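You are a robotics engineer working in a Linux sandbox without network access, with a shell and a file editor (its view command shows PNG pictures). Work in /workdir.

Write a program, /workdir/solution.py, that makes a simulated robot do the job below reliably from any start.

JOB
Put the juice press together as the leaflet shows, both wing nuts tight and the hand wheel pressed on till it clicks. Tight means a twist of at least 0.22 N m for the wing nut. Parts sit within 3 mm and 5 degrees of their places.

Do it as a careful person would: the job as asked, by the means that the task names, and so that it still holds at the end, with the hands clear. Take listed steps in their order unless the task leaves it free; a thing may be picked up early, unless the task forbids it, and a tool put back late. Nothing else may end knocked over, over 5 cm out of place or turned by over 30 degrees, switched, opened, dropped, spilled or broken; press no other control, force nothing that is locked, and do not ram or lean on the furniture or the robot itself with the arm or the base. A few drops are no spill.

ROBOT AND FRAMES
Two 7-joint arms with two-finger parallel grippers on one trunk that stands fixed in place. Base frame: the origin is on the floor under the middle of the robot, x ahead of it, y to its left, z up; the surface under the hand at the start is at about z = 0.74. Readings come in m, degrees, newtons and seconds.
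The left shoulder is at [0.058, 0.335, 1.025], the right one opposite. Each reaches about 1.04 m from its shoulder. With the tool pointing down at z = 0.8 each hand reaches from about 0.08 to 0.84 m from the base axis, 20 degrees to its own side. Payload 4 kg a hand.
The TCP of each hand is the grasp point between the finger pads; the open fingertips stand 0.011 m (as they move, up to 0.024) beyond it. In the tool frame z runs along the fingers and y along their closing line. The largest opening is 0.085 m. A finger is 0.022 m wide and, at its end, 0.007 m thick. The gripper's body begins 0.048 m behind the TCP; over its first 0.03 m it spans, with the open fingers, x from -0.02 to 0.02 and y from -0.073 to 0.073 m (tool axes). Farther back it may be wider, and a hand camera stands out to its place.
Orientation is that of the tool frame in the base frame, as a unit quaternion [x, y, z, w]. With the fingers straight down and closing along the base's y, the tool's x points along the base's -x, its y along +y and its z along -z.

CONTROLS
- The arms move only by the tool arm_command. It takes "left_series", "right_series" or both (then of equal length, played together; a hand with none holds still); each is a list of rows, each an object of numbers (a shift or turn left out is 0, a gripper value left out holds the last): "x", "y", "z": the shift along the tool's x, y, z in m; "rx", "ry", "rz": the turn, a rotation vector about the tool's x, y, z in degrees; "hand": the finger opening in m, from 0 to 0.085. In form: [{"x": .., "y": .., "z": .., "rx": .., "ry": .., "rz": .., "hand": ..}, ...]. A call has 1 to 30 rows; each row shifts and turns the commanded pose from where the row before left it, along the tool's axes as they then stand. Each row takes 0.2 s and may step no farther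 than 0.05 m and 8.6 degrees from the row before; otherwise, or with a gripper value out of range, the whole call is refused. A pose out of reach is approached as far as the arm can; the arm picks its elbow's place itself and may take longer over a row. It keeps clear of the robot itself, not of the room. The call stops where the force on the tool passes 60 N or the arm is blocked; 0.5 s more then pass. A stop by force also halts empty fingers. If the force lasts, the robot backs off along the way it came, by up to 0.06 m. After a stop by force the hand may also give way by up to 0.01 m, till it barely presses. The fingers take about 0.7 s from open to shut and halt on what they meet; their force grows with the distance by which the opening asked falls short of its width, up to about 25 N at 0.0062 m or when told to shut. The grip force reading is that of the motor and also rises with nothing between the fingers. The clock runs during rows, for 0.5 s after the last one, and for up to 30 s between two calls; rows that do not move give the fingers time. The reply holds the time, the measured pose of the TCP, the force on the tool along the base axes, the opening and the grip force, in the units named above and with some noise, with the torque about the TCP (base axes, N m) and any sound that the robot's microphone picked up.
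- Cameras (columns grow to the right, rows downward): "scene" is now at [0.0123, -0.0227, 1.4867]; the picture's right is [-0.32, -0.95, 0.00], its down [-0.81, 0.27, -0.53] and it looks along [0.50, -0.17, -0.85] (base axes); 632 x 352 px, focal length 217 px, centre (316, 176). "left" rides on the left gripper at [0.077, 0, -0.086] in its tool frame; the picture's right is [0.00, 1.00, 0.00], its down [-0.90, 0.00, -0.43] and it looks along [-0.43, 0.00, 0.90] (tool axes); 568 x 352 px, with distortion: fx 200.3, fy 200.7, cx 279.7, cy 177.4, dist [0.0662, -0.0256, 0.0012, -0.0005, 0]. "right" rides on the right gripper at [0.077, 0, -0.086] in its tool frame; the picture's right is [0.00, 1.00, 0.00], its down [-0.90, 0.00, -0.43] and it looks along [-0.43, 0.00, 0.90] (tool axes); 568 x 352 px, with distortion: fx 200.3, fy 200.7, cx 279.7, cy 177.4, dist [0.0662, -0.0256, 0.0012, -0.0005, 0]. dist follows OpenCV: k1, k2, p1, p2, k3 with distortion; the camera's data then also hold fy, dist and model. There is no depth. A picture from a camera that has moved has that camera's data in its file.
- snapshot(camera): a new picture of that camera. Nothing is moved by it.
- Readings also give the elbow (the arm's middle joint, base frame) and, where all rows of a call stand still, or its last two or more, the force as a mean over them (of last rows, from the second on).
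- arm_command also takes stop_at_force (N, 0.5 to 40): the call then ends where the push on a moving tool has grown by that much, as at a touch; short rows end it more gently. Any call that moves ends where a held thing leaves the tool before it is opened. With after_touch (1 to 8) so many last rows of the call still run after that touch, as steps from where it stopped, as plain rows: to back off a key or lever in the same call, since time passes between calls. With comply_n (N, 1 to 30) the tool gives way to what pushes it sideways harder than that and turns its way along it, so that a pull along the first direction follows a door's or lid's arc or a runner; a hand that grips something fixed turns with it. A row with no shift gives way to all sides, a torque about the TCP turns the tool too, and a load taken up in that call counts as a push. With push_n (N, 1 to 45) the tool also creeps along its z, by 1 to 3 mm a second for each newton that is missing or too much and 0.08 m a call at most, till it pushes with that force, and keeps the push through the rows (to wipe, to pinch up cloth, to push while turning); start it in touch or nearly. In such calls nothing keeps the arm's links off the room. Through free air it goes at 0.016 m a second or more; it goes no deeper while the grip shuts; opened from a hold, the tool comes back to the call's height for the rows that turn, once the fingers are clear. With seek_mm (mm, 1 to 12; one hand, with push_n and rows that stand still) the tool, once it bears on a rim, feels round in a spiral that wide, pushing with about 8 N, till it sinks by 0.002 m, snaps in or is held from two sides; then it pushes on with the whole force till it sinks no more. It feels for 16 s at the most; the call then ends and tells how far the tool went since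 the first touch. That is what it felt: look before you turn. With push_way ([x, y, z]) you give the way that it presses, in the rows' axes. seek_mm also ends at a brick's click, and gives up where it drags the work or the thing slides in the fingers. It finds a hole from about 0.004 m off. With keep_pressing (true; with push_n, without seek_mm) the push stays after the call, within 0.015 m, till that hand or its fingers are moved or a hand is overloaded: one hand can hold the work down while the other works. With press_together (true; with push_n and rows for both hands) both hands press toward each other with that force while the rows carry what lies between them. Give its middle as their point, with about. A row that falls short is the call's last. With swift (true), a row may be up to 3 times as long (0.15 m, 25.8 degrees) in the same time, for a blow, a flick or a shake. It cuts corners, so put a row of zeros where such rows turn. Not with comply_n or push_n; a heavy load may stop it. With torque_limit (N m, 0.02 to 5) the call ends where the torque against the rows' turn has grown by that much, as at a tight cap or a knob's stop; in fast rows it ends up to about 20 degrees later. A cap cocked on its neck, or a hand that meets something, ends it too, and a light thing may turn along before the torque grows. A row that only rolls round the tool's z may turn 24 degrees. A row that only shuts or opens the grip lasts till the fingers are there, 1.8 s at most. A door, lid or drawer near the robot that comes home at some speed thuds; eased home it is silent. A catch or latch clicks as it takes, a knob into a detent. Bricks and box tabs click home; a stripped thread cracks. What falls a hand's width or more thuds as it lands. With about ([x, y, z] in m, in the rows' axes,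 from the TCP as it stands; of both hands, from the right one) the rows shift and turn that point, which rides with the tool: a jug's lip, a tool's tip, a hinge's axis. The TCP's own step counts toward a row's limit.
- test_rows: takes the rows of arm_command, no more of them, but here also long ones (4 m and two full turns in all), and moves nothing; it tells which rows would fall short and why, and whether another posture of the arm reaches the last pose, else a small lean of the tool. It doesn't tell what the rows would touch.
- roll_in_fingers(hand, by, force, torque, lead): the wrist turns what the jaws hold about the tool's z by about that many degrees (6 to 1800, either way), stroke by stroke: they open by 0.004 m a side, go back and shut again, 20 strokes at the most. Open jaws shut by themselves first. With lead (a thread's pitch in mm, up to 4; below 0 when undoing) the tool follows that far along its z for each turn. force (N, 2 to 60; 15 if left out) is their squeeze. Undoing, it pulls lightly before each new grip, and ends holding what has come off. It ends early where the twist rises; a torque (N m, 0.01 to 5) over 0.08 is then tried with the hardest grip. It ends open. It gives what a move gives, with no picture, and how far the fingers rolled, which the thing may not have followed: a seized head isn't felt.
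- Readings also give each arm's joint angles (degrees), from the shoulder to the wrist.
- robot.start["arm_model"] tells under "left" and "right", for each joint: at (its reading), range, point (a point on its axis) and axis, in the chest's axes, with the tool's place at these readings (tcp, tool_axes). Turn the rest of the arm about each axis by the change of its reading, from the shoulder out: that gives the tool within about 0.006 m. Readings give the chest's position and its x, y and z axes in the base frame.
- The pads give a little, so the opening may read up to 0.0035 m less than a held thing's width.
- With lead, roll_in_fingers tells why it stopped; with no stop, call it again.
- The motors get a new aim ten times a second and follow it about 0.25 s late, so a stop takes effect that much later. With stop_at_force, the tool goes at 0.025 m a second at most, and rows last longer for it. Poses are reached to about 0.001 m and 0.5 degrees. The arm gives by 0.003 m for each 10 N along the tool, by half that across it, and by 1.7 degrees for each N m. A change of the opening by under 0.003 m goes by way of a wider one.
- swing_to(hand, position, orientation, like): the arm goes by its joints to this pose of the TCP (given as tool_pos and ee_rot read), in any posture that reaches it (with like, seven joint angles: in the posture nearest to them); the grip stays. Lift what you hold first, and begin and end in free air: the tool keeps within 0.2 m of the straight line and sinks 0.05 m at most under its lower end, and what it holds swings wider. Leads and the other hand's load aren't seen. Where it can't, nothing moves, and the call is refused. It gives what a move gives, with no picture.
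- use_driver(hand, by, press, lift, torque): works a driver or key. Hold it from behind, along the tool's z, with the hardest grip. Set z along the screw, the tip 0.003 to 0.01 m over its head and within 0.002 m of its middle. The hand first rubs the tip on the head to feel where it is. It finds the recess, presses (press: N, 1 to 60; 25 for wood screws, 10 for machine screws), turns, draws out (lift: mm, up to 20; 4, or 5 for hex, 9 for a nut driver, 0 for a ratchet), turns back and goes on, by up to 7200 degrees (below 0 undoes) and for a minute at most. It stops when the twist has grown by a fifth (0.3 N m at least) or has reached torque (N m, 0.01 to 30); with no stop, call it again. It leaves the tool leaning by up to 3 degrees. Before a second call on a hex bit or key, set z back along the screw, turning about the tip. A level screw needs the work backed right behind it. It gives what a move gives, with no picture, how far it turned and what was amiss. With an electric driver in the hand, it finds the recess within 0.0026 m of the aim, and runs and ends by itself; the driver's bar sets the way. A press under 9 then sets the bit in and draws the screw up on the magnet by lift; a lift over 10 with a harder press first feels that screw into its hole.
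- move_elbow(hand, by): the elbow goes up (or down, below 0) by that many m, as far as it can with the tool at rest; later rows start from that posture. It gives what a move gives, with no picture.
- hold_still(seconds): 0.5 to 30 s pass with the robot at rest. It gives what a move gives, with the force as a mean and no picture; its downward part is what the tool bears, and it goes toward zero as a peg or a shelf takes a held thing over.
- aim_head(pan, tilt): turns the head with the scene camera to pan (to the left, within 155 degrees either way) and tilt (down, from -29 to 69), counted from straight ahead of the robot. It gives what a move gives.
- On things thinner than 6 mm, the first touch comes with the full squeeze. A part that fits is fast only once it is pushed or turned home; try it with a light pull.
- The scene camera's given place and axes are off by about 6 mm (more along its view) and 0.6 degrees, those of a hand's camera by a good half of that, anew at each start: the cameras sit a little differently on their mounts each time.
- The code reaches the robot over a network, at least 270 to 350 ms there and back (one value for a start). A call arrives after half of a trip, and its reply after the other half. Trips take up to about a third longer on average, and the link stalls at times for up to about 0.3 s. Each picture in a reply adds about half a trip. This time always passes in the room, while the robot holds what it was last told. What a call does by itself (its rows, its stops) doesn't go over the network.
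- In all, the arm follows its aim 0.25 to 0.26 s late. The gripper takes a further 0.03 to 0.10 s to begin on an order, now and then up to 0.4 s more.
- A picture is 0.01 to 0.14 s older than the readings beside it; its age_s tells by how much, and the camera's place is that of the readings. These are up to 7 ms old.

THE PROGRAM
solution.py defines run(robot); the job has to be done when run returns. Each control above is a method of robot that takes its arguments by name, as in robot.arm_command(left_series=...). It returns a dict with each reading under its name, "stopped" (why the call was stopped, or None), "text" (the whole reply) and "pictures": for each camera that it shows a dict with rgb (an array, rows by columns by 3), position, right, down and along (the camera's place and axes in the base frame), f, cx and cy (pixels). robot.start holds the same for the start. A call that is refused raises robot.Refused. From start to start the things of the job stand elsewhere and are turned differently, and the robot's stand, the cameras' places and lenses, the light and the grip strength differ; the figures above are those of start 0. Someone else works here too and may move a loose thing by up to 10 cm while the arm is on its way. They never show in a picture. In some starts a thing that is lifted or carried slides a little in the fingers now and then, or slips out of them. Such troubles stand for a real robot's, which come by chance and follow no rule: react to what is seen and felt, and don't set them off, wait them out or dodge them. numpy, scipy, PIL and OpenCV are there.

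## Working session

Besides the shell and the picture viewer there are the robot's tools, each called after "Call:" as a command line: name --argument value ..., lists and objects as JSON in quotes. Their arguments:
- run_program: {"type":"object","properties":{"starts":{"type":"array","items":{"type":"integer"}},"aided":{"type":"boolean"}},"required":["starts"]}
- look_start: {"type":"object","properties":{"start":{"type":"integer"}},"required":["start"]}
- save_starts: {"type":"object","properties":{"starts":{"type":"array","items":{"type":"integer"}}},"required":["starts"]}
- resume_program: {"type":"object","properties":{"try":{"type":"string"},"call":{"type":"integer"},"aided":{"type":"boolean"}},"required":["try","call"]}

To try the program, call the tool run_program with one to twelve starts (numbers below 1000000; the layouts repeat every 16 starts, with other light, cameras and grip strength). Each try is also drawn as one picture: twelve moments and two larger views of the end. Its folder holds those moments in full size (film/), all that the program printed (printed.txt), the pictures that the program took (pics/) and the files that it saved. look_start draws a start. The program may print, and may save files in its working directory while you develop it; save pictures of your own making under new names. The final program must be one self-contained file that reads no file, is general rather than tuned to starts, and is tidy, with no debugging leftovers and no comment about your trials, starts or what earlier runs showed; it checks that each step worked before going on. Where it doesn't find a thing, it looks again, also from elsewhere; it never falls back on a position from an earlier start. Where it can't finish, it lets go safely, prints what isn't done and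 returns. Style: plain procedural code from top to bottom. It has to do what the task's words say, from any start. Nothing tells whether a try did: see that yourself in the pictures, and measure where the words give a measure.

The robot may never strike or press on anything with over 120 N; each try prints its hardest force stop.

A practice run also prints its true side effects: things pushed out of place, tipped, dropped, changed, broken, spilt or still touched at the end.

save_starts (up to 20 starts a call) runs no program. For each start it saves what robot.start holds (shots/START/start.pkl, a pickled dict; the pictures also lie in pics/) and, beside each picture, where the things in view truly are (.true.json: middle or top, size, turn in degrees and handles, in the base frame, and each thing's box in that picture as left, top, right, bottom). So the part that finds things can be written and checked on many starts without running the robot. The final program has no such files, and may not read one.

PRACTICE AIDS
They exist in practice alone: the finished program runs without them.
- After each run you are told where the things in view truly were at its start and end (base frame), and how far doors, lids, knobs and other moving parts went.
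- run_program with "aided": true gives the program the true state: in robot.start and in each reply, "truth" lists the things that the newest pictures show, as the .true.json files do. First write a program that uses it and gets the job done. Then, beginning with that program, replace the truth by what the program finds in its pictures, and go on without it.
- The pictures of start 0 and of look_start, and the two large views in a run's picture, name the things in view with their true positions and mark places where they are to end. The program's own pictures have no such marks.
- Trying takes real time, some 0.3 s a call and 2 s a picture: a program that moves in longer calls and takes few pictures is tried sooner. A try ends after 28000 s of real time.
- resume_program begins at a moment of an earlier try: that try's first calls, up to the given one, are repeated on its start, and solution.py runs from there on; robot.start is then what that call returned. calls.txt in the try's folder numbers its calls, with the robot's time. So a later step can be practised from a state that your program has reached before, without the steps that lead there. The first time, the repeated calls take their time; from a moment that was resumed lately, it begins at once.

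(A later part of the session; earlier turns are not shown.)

```bash
cd /workdir; ls; ls dev src; wc -l src/*.py; cat src/10_head.py src/15_shapes.py
```

```text
data
dev
pics
runs
shots
solution.py
src
src_before_fallen
start0
dev:
a1.py
a2.py
a3.py
a4.py
a5.py
a6.py
a7.py
b1.py
b2.py
b3.py
b4.py
b5.py
b6.py
b7.py
b8.py
c1.py
c2.py
calib.pkl
coarse.pkl
crop.py
d1.py
d2.py
d3.py
d4.py
d5.py
d6.py
drop.py
e1.py
e2.py
e3.py
e4.py
ed.py
hook_log.py
hook_main.py
known.py
known_stub.py
lab.py
lg.sh
m1.py
m2.py
m3.py
mk.sh
mont.py
resume.py
s1.pkl
stats.py
stub.py
t_collect.py
util.py
world.pkl
xlib.py
ylib.py

src:
10_head.py
15_shapes.py
20_pictures.py
30_find.py
40_plan.py
50_look.py
60_work.py
  176 src/10_head.py
  126 src/15_shapes.py
   59 src/20_pictures.py
  280 src/30_find.py
  244 src/40_plan.py
  138 src/50_look.py
  290 src/60_work.py
 1313 total
"""Put the juice press together: drain plate, strainer, staves, hoop, head, wing nuts, hand wheel.

Lengths are in m and angles in degrees. A hand pose is (x, y, z, yaw, lean): the closing line of the
fingers stays level, and the tool leans about it.
"""
from itertools import product
from types import SimpleNamespace as Record

import cv2
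import numpy as np
from scipy.ndimage import map_coordinates
from scipy.optimize import least_squares, linear_sum_assignment
from scipy.spatial.transform import Rotation

HANDS = ('right', 'left')
SHOULDER = {'left': np.array([0.058, 0.335, 1.025]), 'right': np.array([0.058, -0.335, 1.025])}
PARK = {'left': np.array([0.30, 0.50, 1.12, 210, 0]), 'right': np.array([0.30, -0.55, 1.12, 150, 0])}
UPPER_ARM, FOREARM, WRIST = 0.4208, 0.3143, 0.309
CAMERA_PLACE = np.array([0.077, 0, -0.086])
ROW = ('x', 'y', 'z', 'rx', 'ry', 'rz')
OPEN = 0.085
TABLE = 0.74
UP = np.array([0.0, 0.0, 1.0])

now = Record()


class Trouble(Exception):
    """A step cannot be finished."""


class Lost(Exception):
    """The part has left the fingers, has turned in them or cannot be carried on."""


# ---------------------------------------------------------------- geometry

def wrap(angle, period=360):
    return (angle + period / 2) % period - period / 2


def direction(angle):
    return np.stack([np.cos(np.radians(angle)), np.sin(np.radians(angle))], -1)


def bearing(vector):
    return np.degrees(np.arctan2(vector[..., 1], vector[..., 0]))


def placed(points, place):
    """Points of a thing's own frame, for the thing standing at (x, y, yaw)."""
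    points = np.array(points, float)
    c, s = direction(place[2])
    points[..., :2] = points[..., :2] @ [[c, s], [-s, c]] + place[:2]
    return points


def axes(pose):
    """The tool's axes, as columns."""
    pose = np.asarray(pose, float)
    (c, s), (cl, sl) = np.moveaxis(direction(pose[..., 3]), -1, 0), np.moveaxis(direction(pose[..., 4]), -1, 0)
    return np.stack([np.stack(row, -1) for row in ((-c * cl, -s, c * sl), (-s * cl, c, s * sl), (-sl, 0 * c, -cl))], -2)


def shoulder_to_wrist(hand, pose):
    return pose[..., :3] - WRIST * axes(pose)[..., 2] - SHOULDER[hand]


def unwound(hand, pose):
    """The same pose, with the yaw counted so that it lies within the wrist's range of roll."""
    pose = np.array(pose, float)
    natural = bearing(shoulder_to_wrist(hand, pose)) + 180
    pose[..., 3] = natural + wrap(pose[..., 3] - natural)
    return pose


def posture(hand, poses):
    """Joint angles with the elbow up, and how much reach the arm has to spare there."""
    poses = np.atleast_2d(poses)
    wrist = shoulder_to_wrist(hand, poses)
    span = np.linalg.norm(wrist, axis=1)
    j4 = np.arccos(np.clip((span ** 2 - UPPER_ARM ** 2 - FOREARM ** 2) / (2 * UPPER_ARM * FOREARM), -1, 1))
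    j2 = np.arccos(wrist[:, 2] / span) - np.arctan2(FOREARM * np.sin(j4), UPPER_ARM + FOREARM * np.cos(j4))
    j1, j2, j4 = bearing(wrist), np.degrees(j2), np.degrees(j4)
    forearm = Rotation.from_euler('ZY', np.c_[j1, j2 + j4], degrees=True)
    j5, j6, j7 = (forearm.inv() * Rotation.from_matrix(axes(poses))).as_euler('ZYZ', degrees=True).T
    j7 = wrap(j7 + 180)
    side = 1 if hand == 'right' else -1
    joints = np.c_[side * j1, j2, 0 * j1, j4, -side * j5, j6, -side * j7]
    angles_spare = np.min([142 - j4, 115 - j6, j6 - 8, 160 - abs(j7), 162 - abs(poses[:, 3] - j1 - 180)], axis=0)
    return joints, np.minimum(UPPER_ARM + FOREARM - 0.008 - span, 0.003 * angles_spare)


def spare_reach(hand, poses):
    return posture(hand, poses)[1]


# ---------------------------------------------------------------- moving the arms

def measured(hand):
    position = np.add(now.reply[hand + '_tool_pos'], [*now.mount[hand][6:], 0])
    return position, Rotation.from_quat(now.reply[hand + '_ee_rot']).as_matrix()


def pose_of(hand):
    position, frame = measured(hand)
    return unwound(hand, np.r_[position, bearing(frame[:, 1]) - 90, np.degrees(np.arctan2(-frame[2, 0], -frame[2, 2]))])


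def width(hand):
    return now.reply[hand + '_gripper_width']


def play(hand, rows, **options):
    """Send rows to one arm; tells why it stopped early, if it did. Rows count from the commanded pose, which no
    reading gives: it is reckoned from the rows and drawn towards the measured pose."""
    rows = [{key: float(value) for key, value in row.items()} for row in rows]
    now.reply = now.robot.arm_command(**{hand + '_series': rows}, **options)
    position, frame = now.aim[hand]
    for row in rows:
        step = [row.get(key, 0) for key in ROW]
        position, frame = position + frame @ step[:3], frame @ Rotation.from_rotvec(step[3:], degrees=True).as_matrix()
    reached, reached_frame = measured(hand)
    lag, twist = reached - position, Rotation.from_matrix(frame.T @ reached_frame).as_rotvec()
    if now.reply['stopped'] or 'push_n' in options or np.linalg.norm(lag) > 0.01:
        now.aim[hand], now.doubt[hand] = (reached, reached_frame), 0.8
    elif any(key in ROW for row in rows for key in row):
        doubt = now.doubt[hand]
        now.aim[hand] = position + doubt * lag, frame @ Rotation.from_rotvec(doubt * twist).as_matrix()
        now.doubt[hand] = max(doubt / (1 + doubt), 0.2)
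    return now.reply['stopped']


def set_fingers(hand, opening):
    play(hand, [{'hand': opening}])


def shift(hand, step, **options):
    """Move straight by a step given in base axes."""
    count = int(np.linalg.norm(step) / 0.045) + 1
    return play(hand, [dict(zip(ROW, now.aim[hand][1].T @ step / count))] * count, **options)


def follow(hand, path, opening=None, **options):
    """Move through the poses of a path, a row each; tells whether the hand got to its end.
    The fingers open wider only once they are up."""
    path = np.array(path)
    position, frame = now.aim[hand]
    rows = []
    for pose, next_frame in zip(path, axes(path)):
        step = np.r_[frame.T @ (pose[:3] - position), Rotation.from_matrix(frame.T @ next_frame).as_rotvec(degrees=True)]
        parts = int(max(np.linalg.norm(step[:3]) / 0.0495, np.linalg.norm(step[3:]) / 8.5)) + 1
        rows += [dict(zip(ROW, step / parts)) for _ in range(parts)]
        position, frame = pose[:3], next_frame
    if opening is not None:
        summit = np.argmax(path[:, 2] > path[:, 2].max() - 0.005)
        rows[summit if opening > width(hand) else 0]['hand'] = opening
    for first in range(0, len(rows), 30):
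        if play(hand, rows[first:first + 30], **options):
            return False
    return np.linalg.norm(measured(hand)[0] - position) < 0.02


def line(start, goal, step=0.035):
    """Poses from after the start to the goal, near enough to each other to be rows."""
    change = goal - start
    count = int(max(np.linalg.norm(change[:3]) / step, np.linalg.norm(change[3:]) / 7.5)) + 1
    return start + change * np.arange(1, count + 1)[:, None] / count


def swing(hand, pose):
    """Go by the joints into the elbow-up posture at this pose."""
    now.reply = now.robot.swing_to(hand=hand, position=pose[:3].tolist(), like=posture(hand, pose)[0][0].tolist(),
                                   orientation=Rotation.from_matrix(axes(pose)).as_quat().tolist())
    now.aim[hand], now.doubt[hand] = measured(hand), 0.5


# ---------------------------------------------------------------- the things
# A thing's place is (x, y, yaw, height of its underside, tip about its x, tip about its y). It is made of
# solids, each a rounded box: (x, y, half length, half width, radius, foot, top). A radius below 0 makes a hole.
# The "patch" solids show the thing's colour at its "level"; they and the "marks" have outlines that
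# can be fitted; "others" hide these; the "bulk" is what stands in the hand's way. Turned by its
# "period" a thing looks the same; 0 means round.

def disc(radius, foot, top, x=0.0, y=0.0):
    return x, y, 0, 0, radius, foot, top


def box(half_x, half_y, foot, top, x=0.0, y=0.0):
    return x, y, half_x, half_y, 0, foot, top


def shape_of(colour, level, patch, marks=(), others=(), bulk=None, period=0, tint=None):
    return Record(colour=colour, level=level, patch=patch, seen=[*patch, *marks], others=list(others), period=period,
                  bulk=bulk or [solid for solid in (*patch, *marks, *others) if solid[4] >= 0], tint=tint or colour)


POST, SOCKET, POCKET, RIM = 0.112, 0.1067, 0.062, 0.092
SLOTS = [(0.04 * column - 0.1, 0.07 * row - 0.035) for row in range(2) for column in range(6)]
BOARD = box(0.1243, 0.0546, 0, 0.0106)
SLOT_WALLS = [box(0.116, 0.009, 0.012, 0.026, 0, y) for y in (-0.035, 0.035)]
FEET = [box(0.0217, 0.1343, 0, 0.011), box(0.036, 0.0193, 0, 0.016, -0.086), disc(0.017, 0.012, 0.0378, -SOCKET)]
POSTS = [box(0.015, 0.005, 0.012, 0.024, -0.135)] + [
    solid for y in (-POST, POST) for solid in (disc(0.012, 0.012, 0.034, 0, y), disc(0.008, 0.034, 0.196, 0, y))]
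SHAPES = {
    'base': shape_of('red', 0.03, [disc(RIM, 0.0205, 0.0387), *FEET], others=[disc(0.072, 0.02, 0.042), *POSTS], period=360,
                     bulk=[disc(RIM, 0.0205, 0.028), *FEET, *POSTS,
                           *(disc(0.02, 0.0205, 0.041, *0.072 * direction(angle)) for angle in range(0, 360, 15))]),
    'rack': shape_of('yellow', 0.010, [BOARD], others=SLOT_WALLS, period=180),
    'full rack': shape_of('yellow', 0.010, [BOARD], [box(0.0114, 0.0045, 0.012, 0.1086, x, y) for x, y in SLOTS],
                          SLOT_WALLS, period=180),
    'leaflet': shape_of('white', 0.008, [box(0.012, 0.21, 0, 0.04, 0.012)], period=360, others=[
        box(0.075 - 0.0125 * k, 0.22, 0, 0.043 * (k + 1), 0.085 + 0.0125 * k) for k in range(6)]),
    'drain plate': shape_of('cream', 0.004, [disc(0.0503, 0, 0.0044)], others=[disc(0.011, 0.004, 0.030)]),
    'strainer': shape_of('dark', 0.027, [disc(0.0068, 0.0194, 0.0307)],
                         bulk=[disc(0.011, 0, 0.016), disc(0.015, 0.016, 0.018), disc(0.007, 0.018, 0.034)]),
    'fallen strainer': shape_of('dark', 0.02, [disc(0.0068, 0.019, 0.033)], [disc(0.0108, 0, 0.016), disc(0.0148, 0.016, 0.019)],
                                tint='any'),
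    'stave': shape_of('oak', 0.095, [box(0.0118, 0.0048, 0, 0.1)], period=180),
    'flat stave': shape_of('oak', 0.009, [box(0.05, 0.012, 0, 0.01)], period=180),
    'stave on edge': shape_of('oak', 0.022, [box(0.05, 0.005, 0, 0.024)], period=180),
    'hoop': shape_of('dark', 0.012, [disc(0.0735, -0.001, 0.0157), disc(-0.0516, -0.001, 0.0135)]),
    'press head': shape_of('yellow', 0.010, [disc(0.049, 0, 0.0124)], period=180, tint='any', marks=[
        box(0.1275, 0.0127, 0.0685, 0.086), disc(-0.0047, 0.086, 0.086, POST), disc(-0.0047, 0.086, 0.086, -POST)],
        others=[disc(0.012, 0.012, 0.116)]),
    'wing nut': shape_of('brass', 0.010, [disc(0.0092, 0, 0.0103), disc(-0.0038, 0.0103, 0.0103)], period=180, marks=[
        box(0.0036, 0.002, 0.0074, 0.0186, x) for x in (-0.0156, 0.0156)], others=[box(0.013, 0.002, 0.004, 0.013)],
        bulk=[disc(0.0092, 0, 0.0103), box(0.021, 0.002, 0.008, 0.019)]),
    'hand wheel': shape_of('dark', 0.020, [disc(0.0243, 0.0136, 0.0243)], period=60, marks=[disc(0.015, 0, 0.014)] + [
        disc(0.0105, 0.0136, 0.0243, *0.0155 * direction(angle)) for angle in range(0, 360, 60)],
        bulk=[disc(0.015, 0, 0.014), disc(0.026, 0.014, 0.026)]),
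}
LYING = {'stave': [(90, 0), (0, 90)], 'strainer': [(0, 76)], 'wing nut': [(90, 0), (128, 0), (0, 50)],
         'hand wheel': [(0, 52), (0, 90), (0, 180)], 'hoop': [(0, 20), (0, 45)], 'drain plate': [(0, 15)], 'press head': []}
TINTS = {'red': [(1, -2, 1)], 'yellow': [(0, 1, -1)], 'brass': [(0, 1, -1)], 'dark': [(-0.6, -0.4, 0)], 'cream': [(0.6, 0.4, 0)],
         'oak': [(0, 1, -1), (0.6, 0, -0.6)], 'any': [(0.3, 0.4, 0.3), (-0.3, -0.4, -0.3), (0, 1, -1)]}


def outline(solid):
    """Corners of a solid, counterclockwise; those of a hole clockwise."""
    x, y, half_x, half_y, radius = solid[:5]
    if radius:
        return abs(radius) * direction(np.sign(radius) * np.arange(0, 360, 7.5)) + [x, y]
    return np.array([[1, 1], [-1, 1], [-1, -1], [1, -1]]) * [half_x, half_y] + [x, y]


def corners_of(solid):
    return np.vstack([np.insert(outline(solid), 2, z, 1) for z in solid[5:]])


def top_of(kind):
    return max(solid[6] for solid in SHAPES[kind].bulk)


def standing(point, yaw, z):
    return np.array([*point[:2], yaw, z, 0, 0], float)


def attitude(place):
    """A thing's own axes, as columns."""
    return cv2.Rodrigues(np.radians(place[2]) * UP)[0] @ cv2.Rodrigues(np.radians([*place[4:], 0]))[0]


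def in_room(points, place):
    return points @ attitude(place).T + place[[0, 1, 3]]


def hull_of(kind, place):
    """Points all over a thing."""
    return in_room(np.vstack([np.insert(resampled(outline(solid), 0.012), 2, z, 1) for solid in SHAPES[kind].bulk
                              for z in np.linspace(*solid[5:], int((solid[6] - solid[5]) / 0.03) + 2)]), place)


def middle_of(kind, place):
    return in_room(top_of(kind) / 2 * UP, place)


def tip_of(place):
    return abs(wrap(np.hypot(*place[4:])))


def tipped(kind, spot, yaw, tip):
    """The place of a thing that is tipped, turned and laid with its patch over a spot."""
    place = np.array([0, 0, yaw, 0, *tip], float)
    place[:2] = spot[:2] - in_room(np.mean(SHAPES[kind].patch[0][5:]) * UP, place)[:2]
    place[3] = spot[3] - in_room(np.vstack([corners_of(solid) for solid in SHAPES[kind].bulk]), place)[:, 2].min()
    return place


def pillars(things):
    """The solids of things as rows of (x, y, cos, sin, half length, half width, radius, top)."""
    rows = [(*placed(solid[:2], thing.place), *direction(thing.place[2]), *solid[2:5], solid[6] + thing.place[3])
            for thing in things for solid in SHAPES[thing.kind].bulk]
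    return np.array(rows).reshape(-1, 8)


def beside(points, rows):
    """Level distance from each point to each pillar."""
    x, y = points[..., 0, None] - rows[:, 0], points[..., 1, None] - rows[:, 1]
    along, across = abs(x * rows[:, 2] + y * rows[:, 3]) - rows[:, 4], abs(y * rows[:, 2] - x * rows[:, 3]) - rows[:, 5]
    return np.hypot(np.maximum(along, 0), np.maximum(across, 0)) + np.minimum(np.maximum(along, across), 0) - rows[:, 6]
```

```bash
cd /workdir; cat src/20_pictures.py src/30_find.py
```

```text
# ---------------------------------------------------------------- pictures

def lens(picture, x, y):
    k1, k2, p1, p2, k3 = picture.distortion
    r2 = np.minimum(x * x + y * y, 3.2)
    gain = 1 + r2 * (k1 + r2 * (k2 + r2 * k3))
    return (picture.fx * (x * gain + 2 * p1 * x * y + p2 * (r2 + 2 * x * x)) + picture.cx,
            picture.fy * (y * gain + 2 * p2 * x * y + p1 * (r2 + 2 * y * y)) + picture.cy)


def camera_of(picture, mount=None):
    """Place and axes of the camera, corrected for its shift and turn on the mount and for the arm's offset."""
    mount = now.mount[picture.hand] if mount is None else mount
    return (picture.position + picture.frame @ mount[:3] + [*mount[6:], 0],
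            picture.frame @ Rotation.from_rotvec(mount[3:6], degrees=True).as_matrix())


def project(picture, points, mount=None):
    """Pixels of points, and whether each lies in the picture, clear of the fingers."""
    position, frame = camera_of(picture, mount)
    x, y, depth = np.moveaxis((points - position) @ frame, -1, 0)
    x, y = x / np.maximum(depth, 0.01), y / np.maximum(depth, 0.01)
    u, v = lens(picture, x, y)
    rows, columns = picture.rgb.shape[:2]
    hidden = (y > 0.52) | (y > 0.13) & (abs(x) > 3.65 * picture.opening) & (y > 0.5 * abs(x) - 0.16)
    return np.stack([u, v], -1), (depth > 0.01) & (u > 3) & (v > 3) & (u < columns - 4) & (v < rows - 4) & ~hidden


def ground(centre, reach, cell, z):
    """A level grid of points."""
    x, y = (np.arange(-r, r + cell / 2, cell) + c for c, r in zip(centre, np.broadcast_to(reach, 2)))
    return np.stack(np.meshgrid(x, y, [z], indexing='ij'), -1)[:, :, 0]


def from_above(picture, grid):
    """The picture's colours at the points of a grid, and where it shows them."""
    pixels, shown = project(picture, grid)
    return cv2.remap(picture.rgb, pixels.astype(np.float32), None, cv2.INTER_LINEAR), shown


def prepared(hand, data, opening):
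    """A camera's picture with its colours scaled so that the grey table reads 1."""
    picture = Record(hand=hand, rgb=data['rgb'].astype(np.float32), position=np.array(data['position']),
                     frame=np.c_[data['right'], data['down'], data['along']], cx=data['cx'], cy=data['cy'],
                     fx=data['f'], fy=data.get('fy', data['f']), distortion=data.get('dist', np.zeros(5)),
                     opening=opening, tinted={})
    colours, shown = from_above(picture, ground(picture.position, 0.9 * (picture.position[2] - TABLE), 0.004, TABLE))
    colours = colours[shown & (colours.max(-1) < 1.4 * colours.min(-1))]
    if len(colours) > 100:
        brightness = colours.mean(1)
        now.grey[hand] = np.median(colours[brightness > 0.6 * np.percentile(brightness, 90)], axis=0)
    picture.rgb /= now.grey[hand]
    return picture


def look(hand):
    return prepared(hand, now.robot.snapshot(camera=hand)['pictures'][hand], width(hand))


# ---------------------------------------------------------------- finding things

def mosaic(pictures, grid):
    """The median of the pictures on a level grid: what stands at that level comes out sharp."""
    layers, shown = map(np.array, zip(*(from_above(picture, grid) for picture in pictures)))
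    layers[~shown] = np.inf
    layers.sort(axis=0)
    count = shown.sum(0)[None, ..., None]
    middle = sum(np.take_along_axis(layers, np.maximum(index, 0), 0)[0] for index in ((count - 1) // 2, count // 2)) / 2
    return np.where(count[0] > 0, middle, 1).astype(np.float32)


def ramp(value, zero, one):
    return np.clip((value - zero) / (one - zero), 0, 1)


def likeness(rgb, colour):
    """How well pixels fit a colour's name, from 0 to 1."""
    red, green, blue = np.moveaxis(rgb, -1, 0)
    total = red + green + blue + 0.1
    grey = ramp((rgb.max(-1) - rgb.min(-1)) / total, 0.13, 0.07)
    if colour == 'red':
        return ramp((red - 2 * green + blue) / total, 0.06, 0.18)
    if colour == 'yellow':
        return ramp((green - blue) / total, 0.035, 0.09) * ramp((red - green) / total, 0, 0.025)
    if colour == 'brass':
        return likeness(rgb, 'yellow') * ramp(green - blue, 0.1, 0.5)
    if colour == 'oak':
        return likeness(rgb, 'yellow') * ramp(red - blue, 0.1, 0.6)
    if colour == 'dark':
        return ramp(total, 2.75, 1.75) * grey
    if colour == 'white':
        return ramp(total, 3.1, 3.55) * grey
    if colour == 'cream':
        return ramp(total + 4 * (red - blue), 3, 4.8) * grey
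    return ramp(total, 1.9, 2.3) * grey


def find_table(pictures):
    """Corners of the table top."""
    grid = ground((0.6, 0), (0.55, 1.0), 0.005, TABLE)
    shown = np.any([project(picture, grid)[1] for picture in pictures], axis=0)
    grey = (shown & (likeness(mosaic(pictures, grid), 'grey') > 0.5)).astype(np.uint8)
    _, labels, stats, _ = cv2.connectedComponentsWithStats(cv2.morphologyEx(grey, cv2.MORPH_OPEN, np.ones((5, 5))))
    top = grid[labels == 1 + stats[1:, cv2.CC_STAT_AREA].argmax()]
    return cv2.convexHull(top[:, :2].astype(np.float32))[:, 0]


def painted(outlines, corner, cell, size):
    """A mask of outlines on a grid that begins at this corner."""
    mask = np.zeros(size, np.uint8)
    for points in outlines:
        solid = cv2.contourArea(points.astype(np.float32), oriented=True) > 0
        cv2.fillPoly(mask, [((points - corner)[:, ::-1] / cell * 16).round().astype(np.int32)], int(solid), shift=4)
    return mask


def spots(kind, pictures, known, centre, reach, floor):
    """Places, off the known things, where the pictures have this kind of thing's patch of colour; the best first."""
    shape = SHAPES[kind]
    size = max(np.linalg.norm(outline(solid), axis=1).max() for solid in shape.patch)
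    cell = float(np.clip(size / 16, 0.0015, 0.004))
    grid = ground(centre, np.add(reach, size), cell, floor + shape.level)
    image = likeness(mosaic(pictures, grid), shape.colour)
    taken = [placed(outline(solid), thing.place) for thing in known for solid in SHAPES[thing.kind].bulk
             if thing.place[3] + solid[5] < floor + 0.065 and thing.place[3] + solid[6] > floor]
    table = painted([now.table], grid[0, 0, :2], cell, image.shape)
    free = table > painted(taken, grid[0, 0, :2], cell, image.shape)
    backdrop = np.maximum(image, 1 - cv2.erode(table, np.ones((3, 3))))
    band = int(np.clip(0.6 * size, 0.007, 0.02) / cell)
    half = int(size / cell) + band + 1
    boxy = any(solid[2] for solid in shape.patch)
    best, yaws = np.zeros((2, *image.shape))
    for yaw in range(0, shape.period, 4) if boxy else [0]:
        inside, unsure = (painted([placed(outline(solid), (0, 0, yaw)) for solid in solids], -half * cell, cell,
                                  (2 * half + 1,) * 2) for solids in (shape.patch, shape.others if boxy else []))
        near, far = (cv2.dilate(inside, cv2.getStructuringElement(cv2.MORPH_ELLIPSE, (2 * n + 1,) * 2)) for n in (1, band))
        around = far > near | unsure
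        score = (cv2.filter2D(image, -1, inside / inside.sum()) - cv2.filter2D(backdrop, -1, around / around.sum())) * free
        yaws[score > best] = yaw
        best = np.maximum(best, score)
    peaks = (best == cv2.dilate(best, np.ones((half | 1,) * 2))) & (best > 0.08)
    return sorted(((score, standing(point, yaw, floor)) for score, point, yaw in zip(best[peaks], grid[peaks], yaws[peaks])),
                  key=lambda spot: -spot[0])


def resampled(loop, spacing):
    """Evenly spaced points round a closed line."""
    loop = np.vstack([loop, loop[:1]])
    way = np.r_[0, np.cumsum(np.linalg.norm(np.diff(loop, axis=0), axis=1))]
    stops = np.linspace(0, way[-1], max(int(way[-1] / spacing), 12), endpoint=False)
    return np.stack([np.interp(stops, way, column) for column in loop.T], 1)


def contour(solid, eye, spacing):
    """The line round a solid as an eye sees it; of a hole, the foot of its far side and the top of its near side."""
    if solid[4] < 0:
        corners = outline(solid)
        return resampled(np.c_[corners, np.where(((corners - solid[:2]) * (eye[:2] - corners)).sum(1) < 0, *solid[5:])], spacing)
    corners = corners_of(solid)
    sight = corners.mean(0) - eye
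    across = np.cross([1, 1e-3, 0], sight)
    flat = (corners - eye) @ np.c_[np.cross(sight, across), across, sight]
    return resampled(corners[cv2.convexHull(np.float32(flat[:, :2] / flat[:, 2:]), returnPoints=False)[:, 0]], spacing)


def silhouette(picture, shape, place):
    """Points of a thing's outline against its background, with their pixels and outward normals."""
    eye = (camera_of(picture)[0] - place[[0, 1, 3]]) @ attitude(place)
    spacing = 2 * np.linalg.norm(picture.position - [*place[:2], place[3]]) / picture.fx
    cover = np.zeros(picture.rgb.shape[:2], np.uint8)
    found = []
    for solid in shape.seen + shape.others:
        points = contour(solid, eye, spacing)
        pixels, shown = project(picture, in_room(points, place))
        cv2.fillPoly(cover, [np.clip(pixels, -2000, 2000).round().astype(np.int32)], int(solid[4] >= 0))
        if solid in shape.seen:
            normal = (np.roll(pixels, -1, 0) - np.roll(pixels, 1, 0))[:, ::-1] * [-1, 1]
            found.append(np.c_[points, pixels, normal / (np.linalg.norm(normal, axis=1)[:, None] + 1e-9)][shown])
    found = np.vstack(found)
    outside = (found[:, 3:5] + 2.2 * found[:, 5:]).round().astype(int)
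    found = found[cover[outside[:, 1], outside[:, 0]] == 0]
    return found[:, :3], found[:, 3:5], found[:, 5:]


def edges(picture, shape, place, reach):
    """For each point of the outline the strongest edge nearby: its pixel, contrast and distance."""
    points, pixels, normal = silhouette(picture, shape, place)
    steps = np.arange(-reach - 1.5, reach + 1.6, 0.5)
    probes = pixels[:, None] + steps[:, None] * normal[:, None]
    drops = []
    for tint in TINTS[shape.tint]:
        if tint not in picture.tinted:
            picture.tinted[tint] = cv2.GaussianBlur(picture.rgb @ np.float32(tint), None, 0.7)
        profile = map_coordinates(picture.tinted[tint], [probes[..., 1], probes[..., 0]], order=1, mode='nearest')
        drops.append(profile[:, :-4] - profile[:, 4:])
    drop, steps = np.max(drops, axis=0), steps[2:-2]
    best = 1 + (drop * np.exp(-0.5 * (steps / reach) ** 2))[:, 1:-1].argmax(1)
    before, peak, after = (drop[np.arange(len(best)), best + k] for k in (-1, 0, 1))
    offset = steps[best] + 0.5 * np.clip(0.5 * (after - before) / np.maximum(2 * peak - before - after, 1e-6), -1, 1)
    return Record(picture=picture, points=points, pixels=pixels + offset[:, None] * normal, normal=normal,
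                  weight=ramp(peak, 0.015, 0.08), contrast=peak, offset=offset)


def misfit(match, place, mount=None):
    return ((project(match.picture, in_room(match.points, place), mount)[0] - match.pixels) * match.normal).sum(1)


def agreement(pictures, shape, place, reach=2):
    """The share of the outline that lies on an edge of the pictures."""
    matches = [edges(picture, shape, place, reach) for picture in pictures]
    hits = np.concatenate([match.weight * ramp(abs(match.offset) / reach, 0.9, 0.3) for match in matches])
    return hits.sum() / (len(hits) + 3)


def colouring(pictures, shape, place):
    """How well the pictures have the thing's colour just within the outline of its patch."""
    values = [0]
    for picture in pictures:
        _, pixels, normal = silhouette(picture, Record(seen=shape.patch, others=[]), place)
        columns, rows = (pixels - 2 * normal).round().astype(int).T
        values.extend(likeness(picture.rgb[rows, columns], shape.colour))
    return ramp(np.mean(values), 0.15, 0.55)


def fit(pictures, shape, place, reaches=(5, 3, 2), free=3):
    """Change the first so many numbers of a place until the thing's outline lies on the edges in the pictures."""
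    scale = np.diag([0.001, 0.001, 1, 0.001, 1, 1])[:free]
    for reach in reaches:
        matches = [edges(picture, shape, place, reach) for picture in pictures]

        def errors(change):
            return np.concatenate([match.weight * misfit(match, place + change @ scale) for match in matches]
                                  + [0.03 * change])

        place = place + least_squares(errors, np.zeros(len(scale)), loss='cauchy', f_scale=0.25 * reach,
                                      max_nfev=6).x @ scale
    return place


def showing(pictures, point, count=6):
    """The nearest of the pictures that show a point and its close surroundings."""
    points = point + 0.02 * np.r_[np.eye(3), -np.eye(3)[:2]]
    return sorted((picture for picture in pictures if project(picture, points)[1].all()),
                  key=lambda picture: np.linalg.norm(picture.position - points[2]))[:count]


def matched(kind, pictures, place):
    """The place of a loose thing that stands about here, turned any way."""
    shape = SHAPES[kind]
    for reach in (5, 3):
        turns = [place + [0, 0, yaw, 0, 0, 0] for yaw in range(0, shape.period or 1, 4 if kind == 'press head' else 12)]
        place = max(turns, key=lambda turned: agreement(pictures[:3], shape, turned, reach + 1))
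        place = fit(pictures, shape, place, (reach, reach - 1))
    return place


def find(kind, pictures, known, centre, reach):
    """The place where both colour and outline fit this kind of thing best, and how well, from 0 to 1."""
    best = 0, None
    for colour_score, place in spots(kind, pictures, known, centre, reach, TABLE)[:8]:
        near = showing(pictures, place[[0, 1, 3]])
        if near and np.sqrt(colour_score) > best[0]:
            place = matched(kind, near, place)
            score = np.sqrt(colour_score) * agreement(near, SHAPES[kind], place)
            if score > best[0] and all(np.linalg.norm(thing.place[:2] - place[:2]) > 0.016 for thing in known):
                best = score, place
    return best


def guesses(kind, pictures, known, centre, reach):
    """For the best spots of a fallen thing's colour, at any level, groups of places in which it may lie there."""
    for floor in TABLE + np.array([0, 0.012, 0.03, 0.045, 0.128]):
        if kind == 'stave':
            for lying, yaw, axis in (('flat stave', 90, (1, 0)), ('stave on edge', 0, (0, 1))):
                for (_, spot), tips in product(spots(lying, pictures, known, centre, reach, floor)[:4], ([90], [75, 105, 55, 125])):
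                    yield [tipped(kind, spot, spot[2] + yaw, np.multiply(tip, axis)) for tip in tips]
        else:
            found = spots(kind, pictures, known, centre, reach, floor)[:8 if floor == TABLE else 2]
            for (_, spot), tip in product(found, [(0, 0), *LYING[kind]]):
                yield [tipped(kind, spot, yaw, tip) for yaw in range(0, 360 if any(tip) else SHAPES[kind].period or 1, 15)]


def support(kind, place, known):
    """How well a thing at this place would rest on what is there, from 0 to 1: neither in the air nor sunk in."""
    points, rows = hull_of(kind, place), pillars(known)
    room = np.maximum(beside(points, rows), points[:, 2, None] - rows[:, 7]).min()
    lowest = points[:, 2].min() - TABLE
    return ramp(min(room, lowest), 0.012, 0.004) * ramp(lowest, -0.008, -0.003)


def find_fallen(kind, pictures, known, centre, reach, likely):
    """Like find, for a thing that may lie any way and on top of others, or stand at one of some likely places."""
    shape = SHAPES.get('fallen ' + kind, SHAPES[kind])
    rough = []
    for places in [*([place] for place in likely), *guesses(kind, pictures, known, centre, reach)]:
        near = showing(pictures, middle_of(kind, places[0]))
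        if len(near) > 1:
            for place in sorted(places, key=lambda place: -agreement(near[:3], shape, place, 5))[:2]:
                place = fit(near[:4], shape, place, (7, 4))
                rough.append((agreement(near, shape, place, 3) * (0.3 + colouring(near, shape, place)), place))
    best = 0, None
    for _, start in sorted(rough, key=lambda one: -one[0])[:16]:
        near = showing(pictures, middle_of(kind, start))
        ways = [(0.85, fit(near, shape, start, (7, 5, 3, 2), 6))]
        if tuple(start[4:]) in [(0, 0), *LYING[kind]]:
            ways.append((1, fit(near, shape, start, (4, 2))))
        for trust, place in ways:
            middle = middle_of(kind, place)
            seen = showing(pictures, middle)
            if seen and all(np.linalg.norm((middle_of(kind, thing.place) - middle) * [1, 1, 0.3]) > 0.012
                            for thing in known if thing.kind == kind):
                score = (trust * ramp(len(seen), -1, 3) * agreement(seen, shape, place) * colouring(seen, shape, place)
                         * support(kind, place, known))
                best = max(best, (score, place), key=lambda one: one[0])
    return best


def calibrate(pictures, fixtures):
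    """Fit the places of the fixed things and the mounts of both hand cameras to all the pictures at once."""
    units = np.array([0.001, 0.001, 0.001, 0.1, 0.1, 0.1, 0.001, 0.001])
    for reach in (8, 5, 3, 2, 2):
        matches = [(index, edges(picture, shape, thing.place, reach))
                   for index, (thing, shape) in enumerate(fixtures) for picture in pictures]

        def unpacked(values):
            mounts = dict(zip(HANDS, values[:16].reshape(2, 8) * units))
            return mounts, [thing.place + np.r_[change * [0.001, 0.001, 0.1], 0, 0, 0]
                            for (thing, _), change in zip(fixtures, values[16:].reshape(-1, 3))]

        def errors(values):
            mounts, places = unpacked(values)
            return np.concatenate([match.weight * misfit(match, places[index], mounts[match.picture.hand])
                                   for index, match in matches] + [0.15 * values[:16]])

        start = np.concatenate([now.mount[hand] / units for hand in HANDS] + [np.zeros(3 * len(fixtures))])
        now.mount, places = unpacked(least_squares(errors, start, loss='cauchy', f_scale=0.2 * reach, max_nfev=6).x)
        for (thing, _), place in zip(fixtures, places):
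            thing.place = place
```

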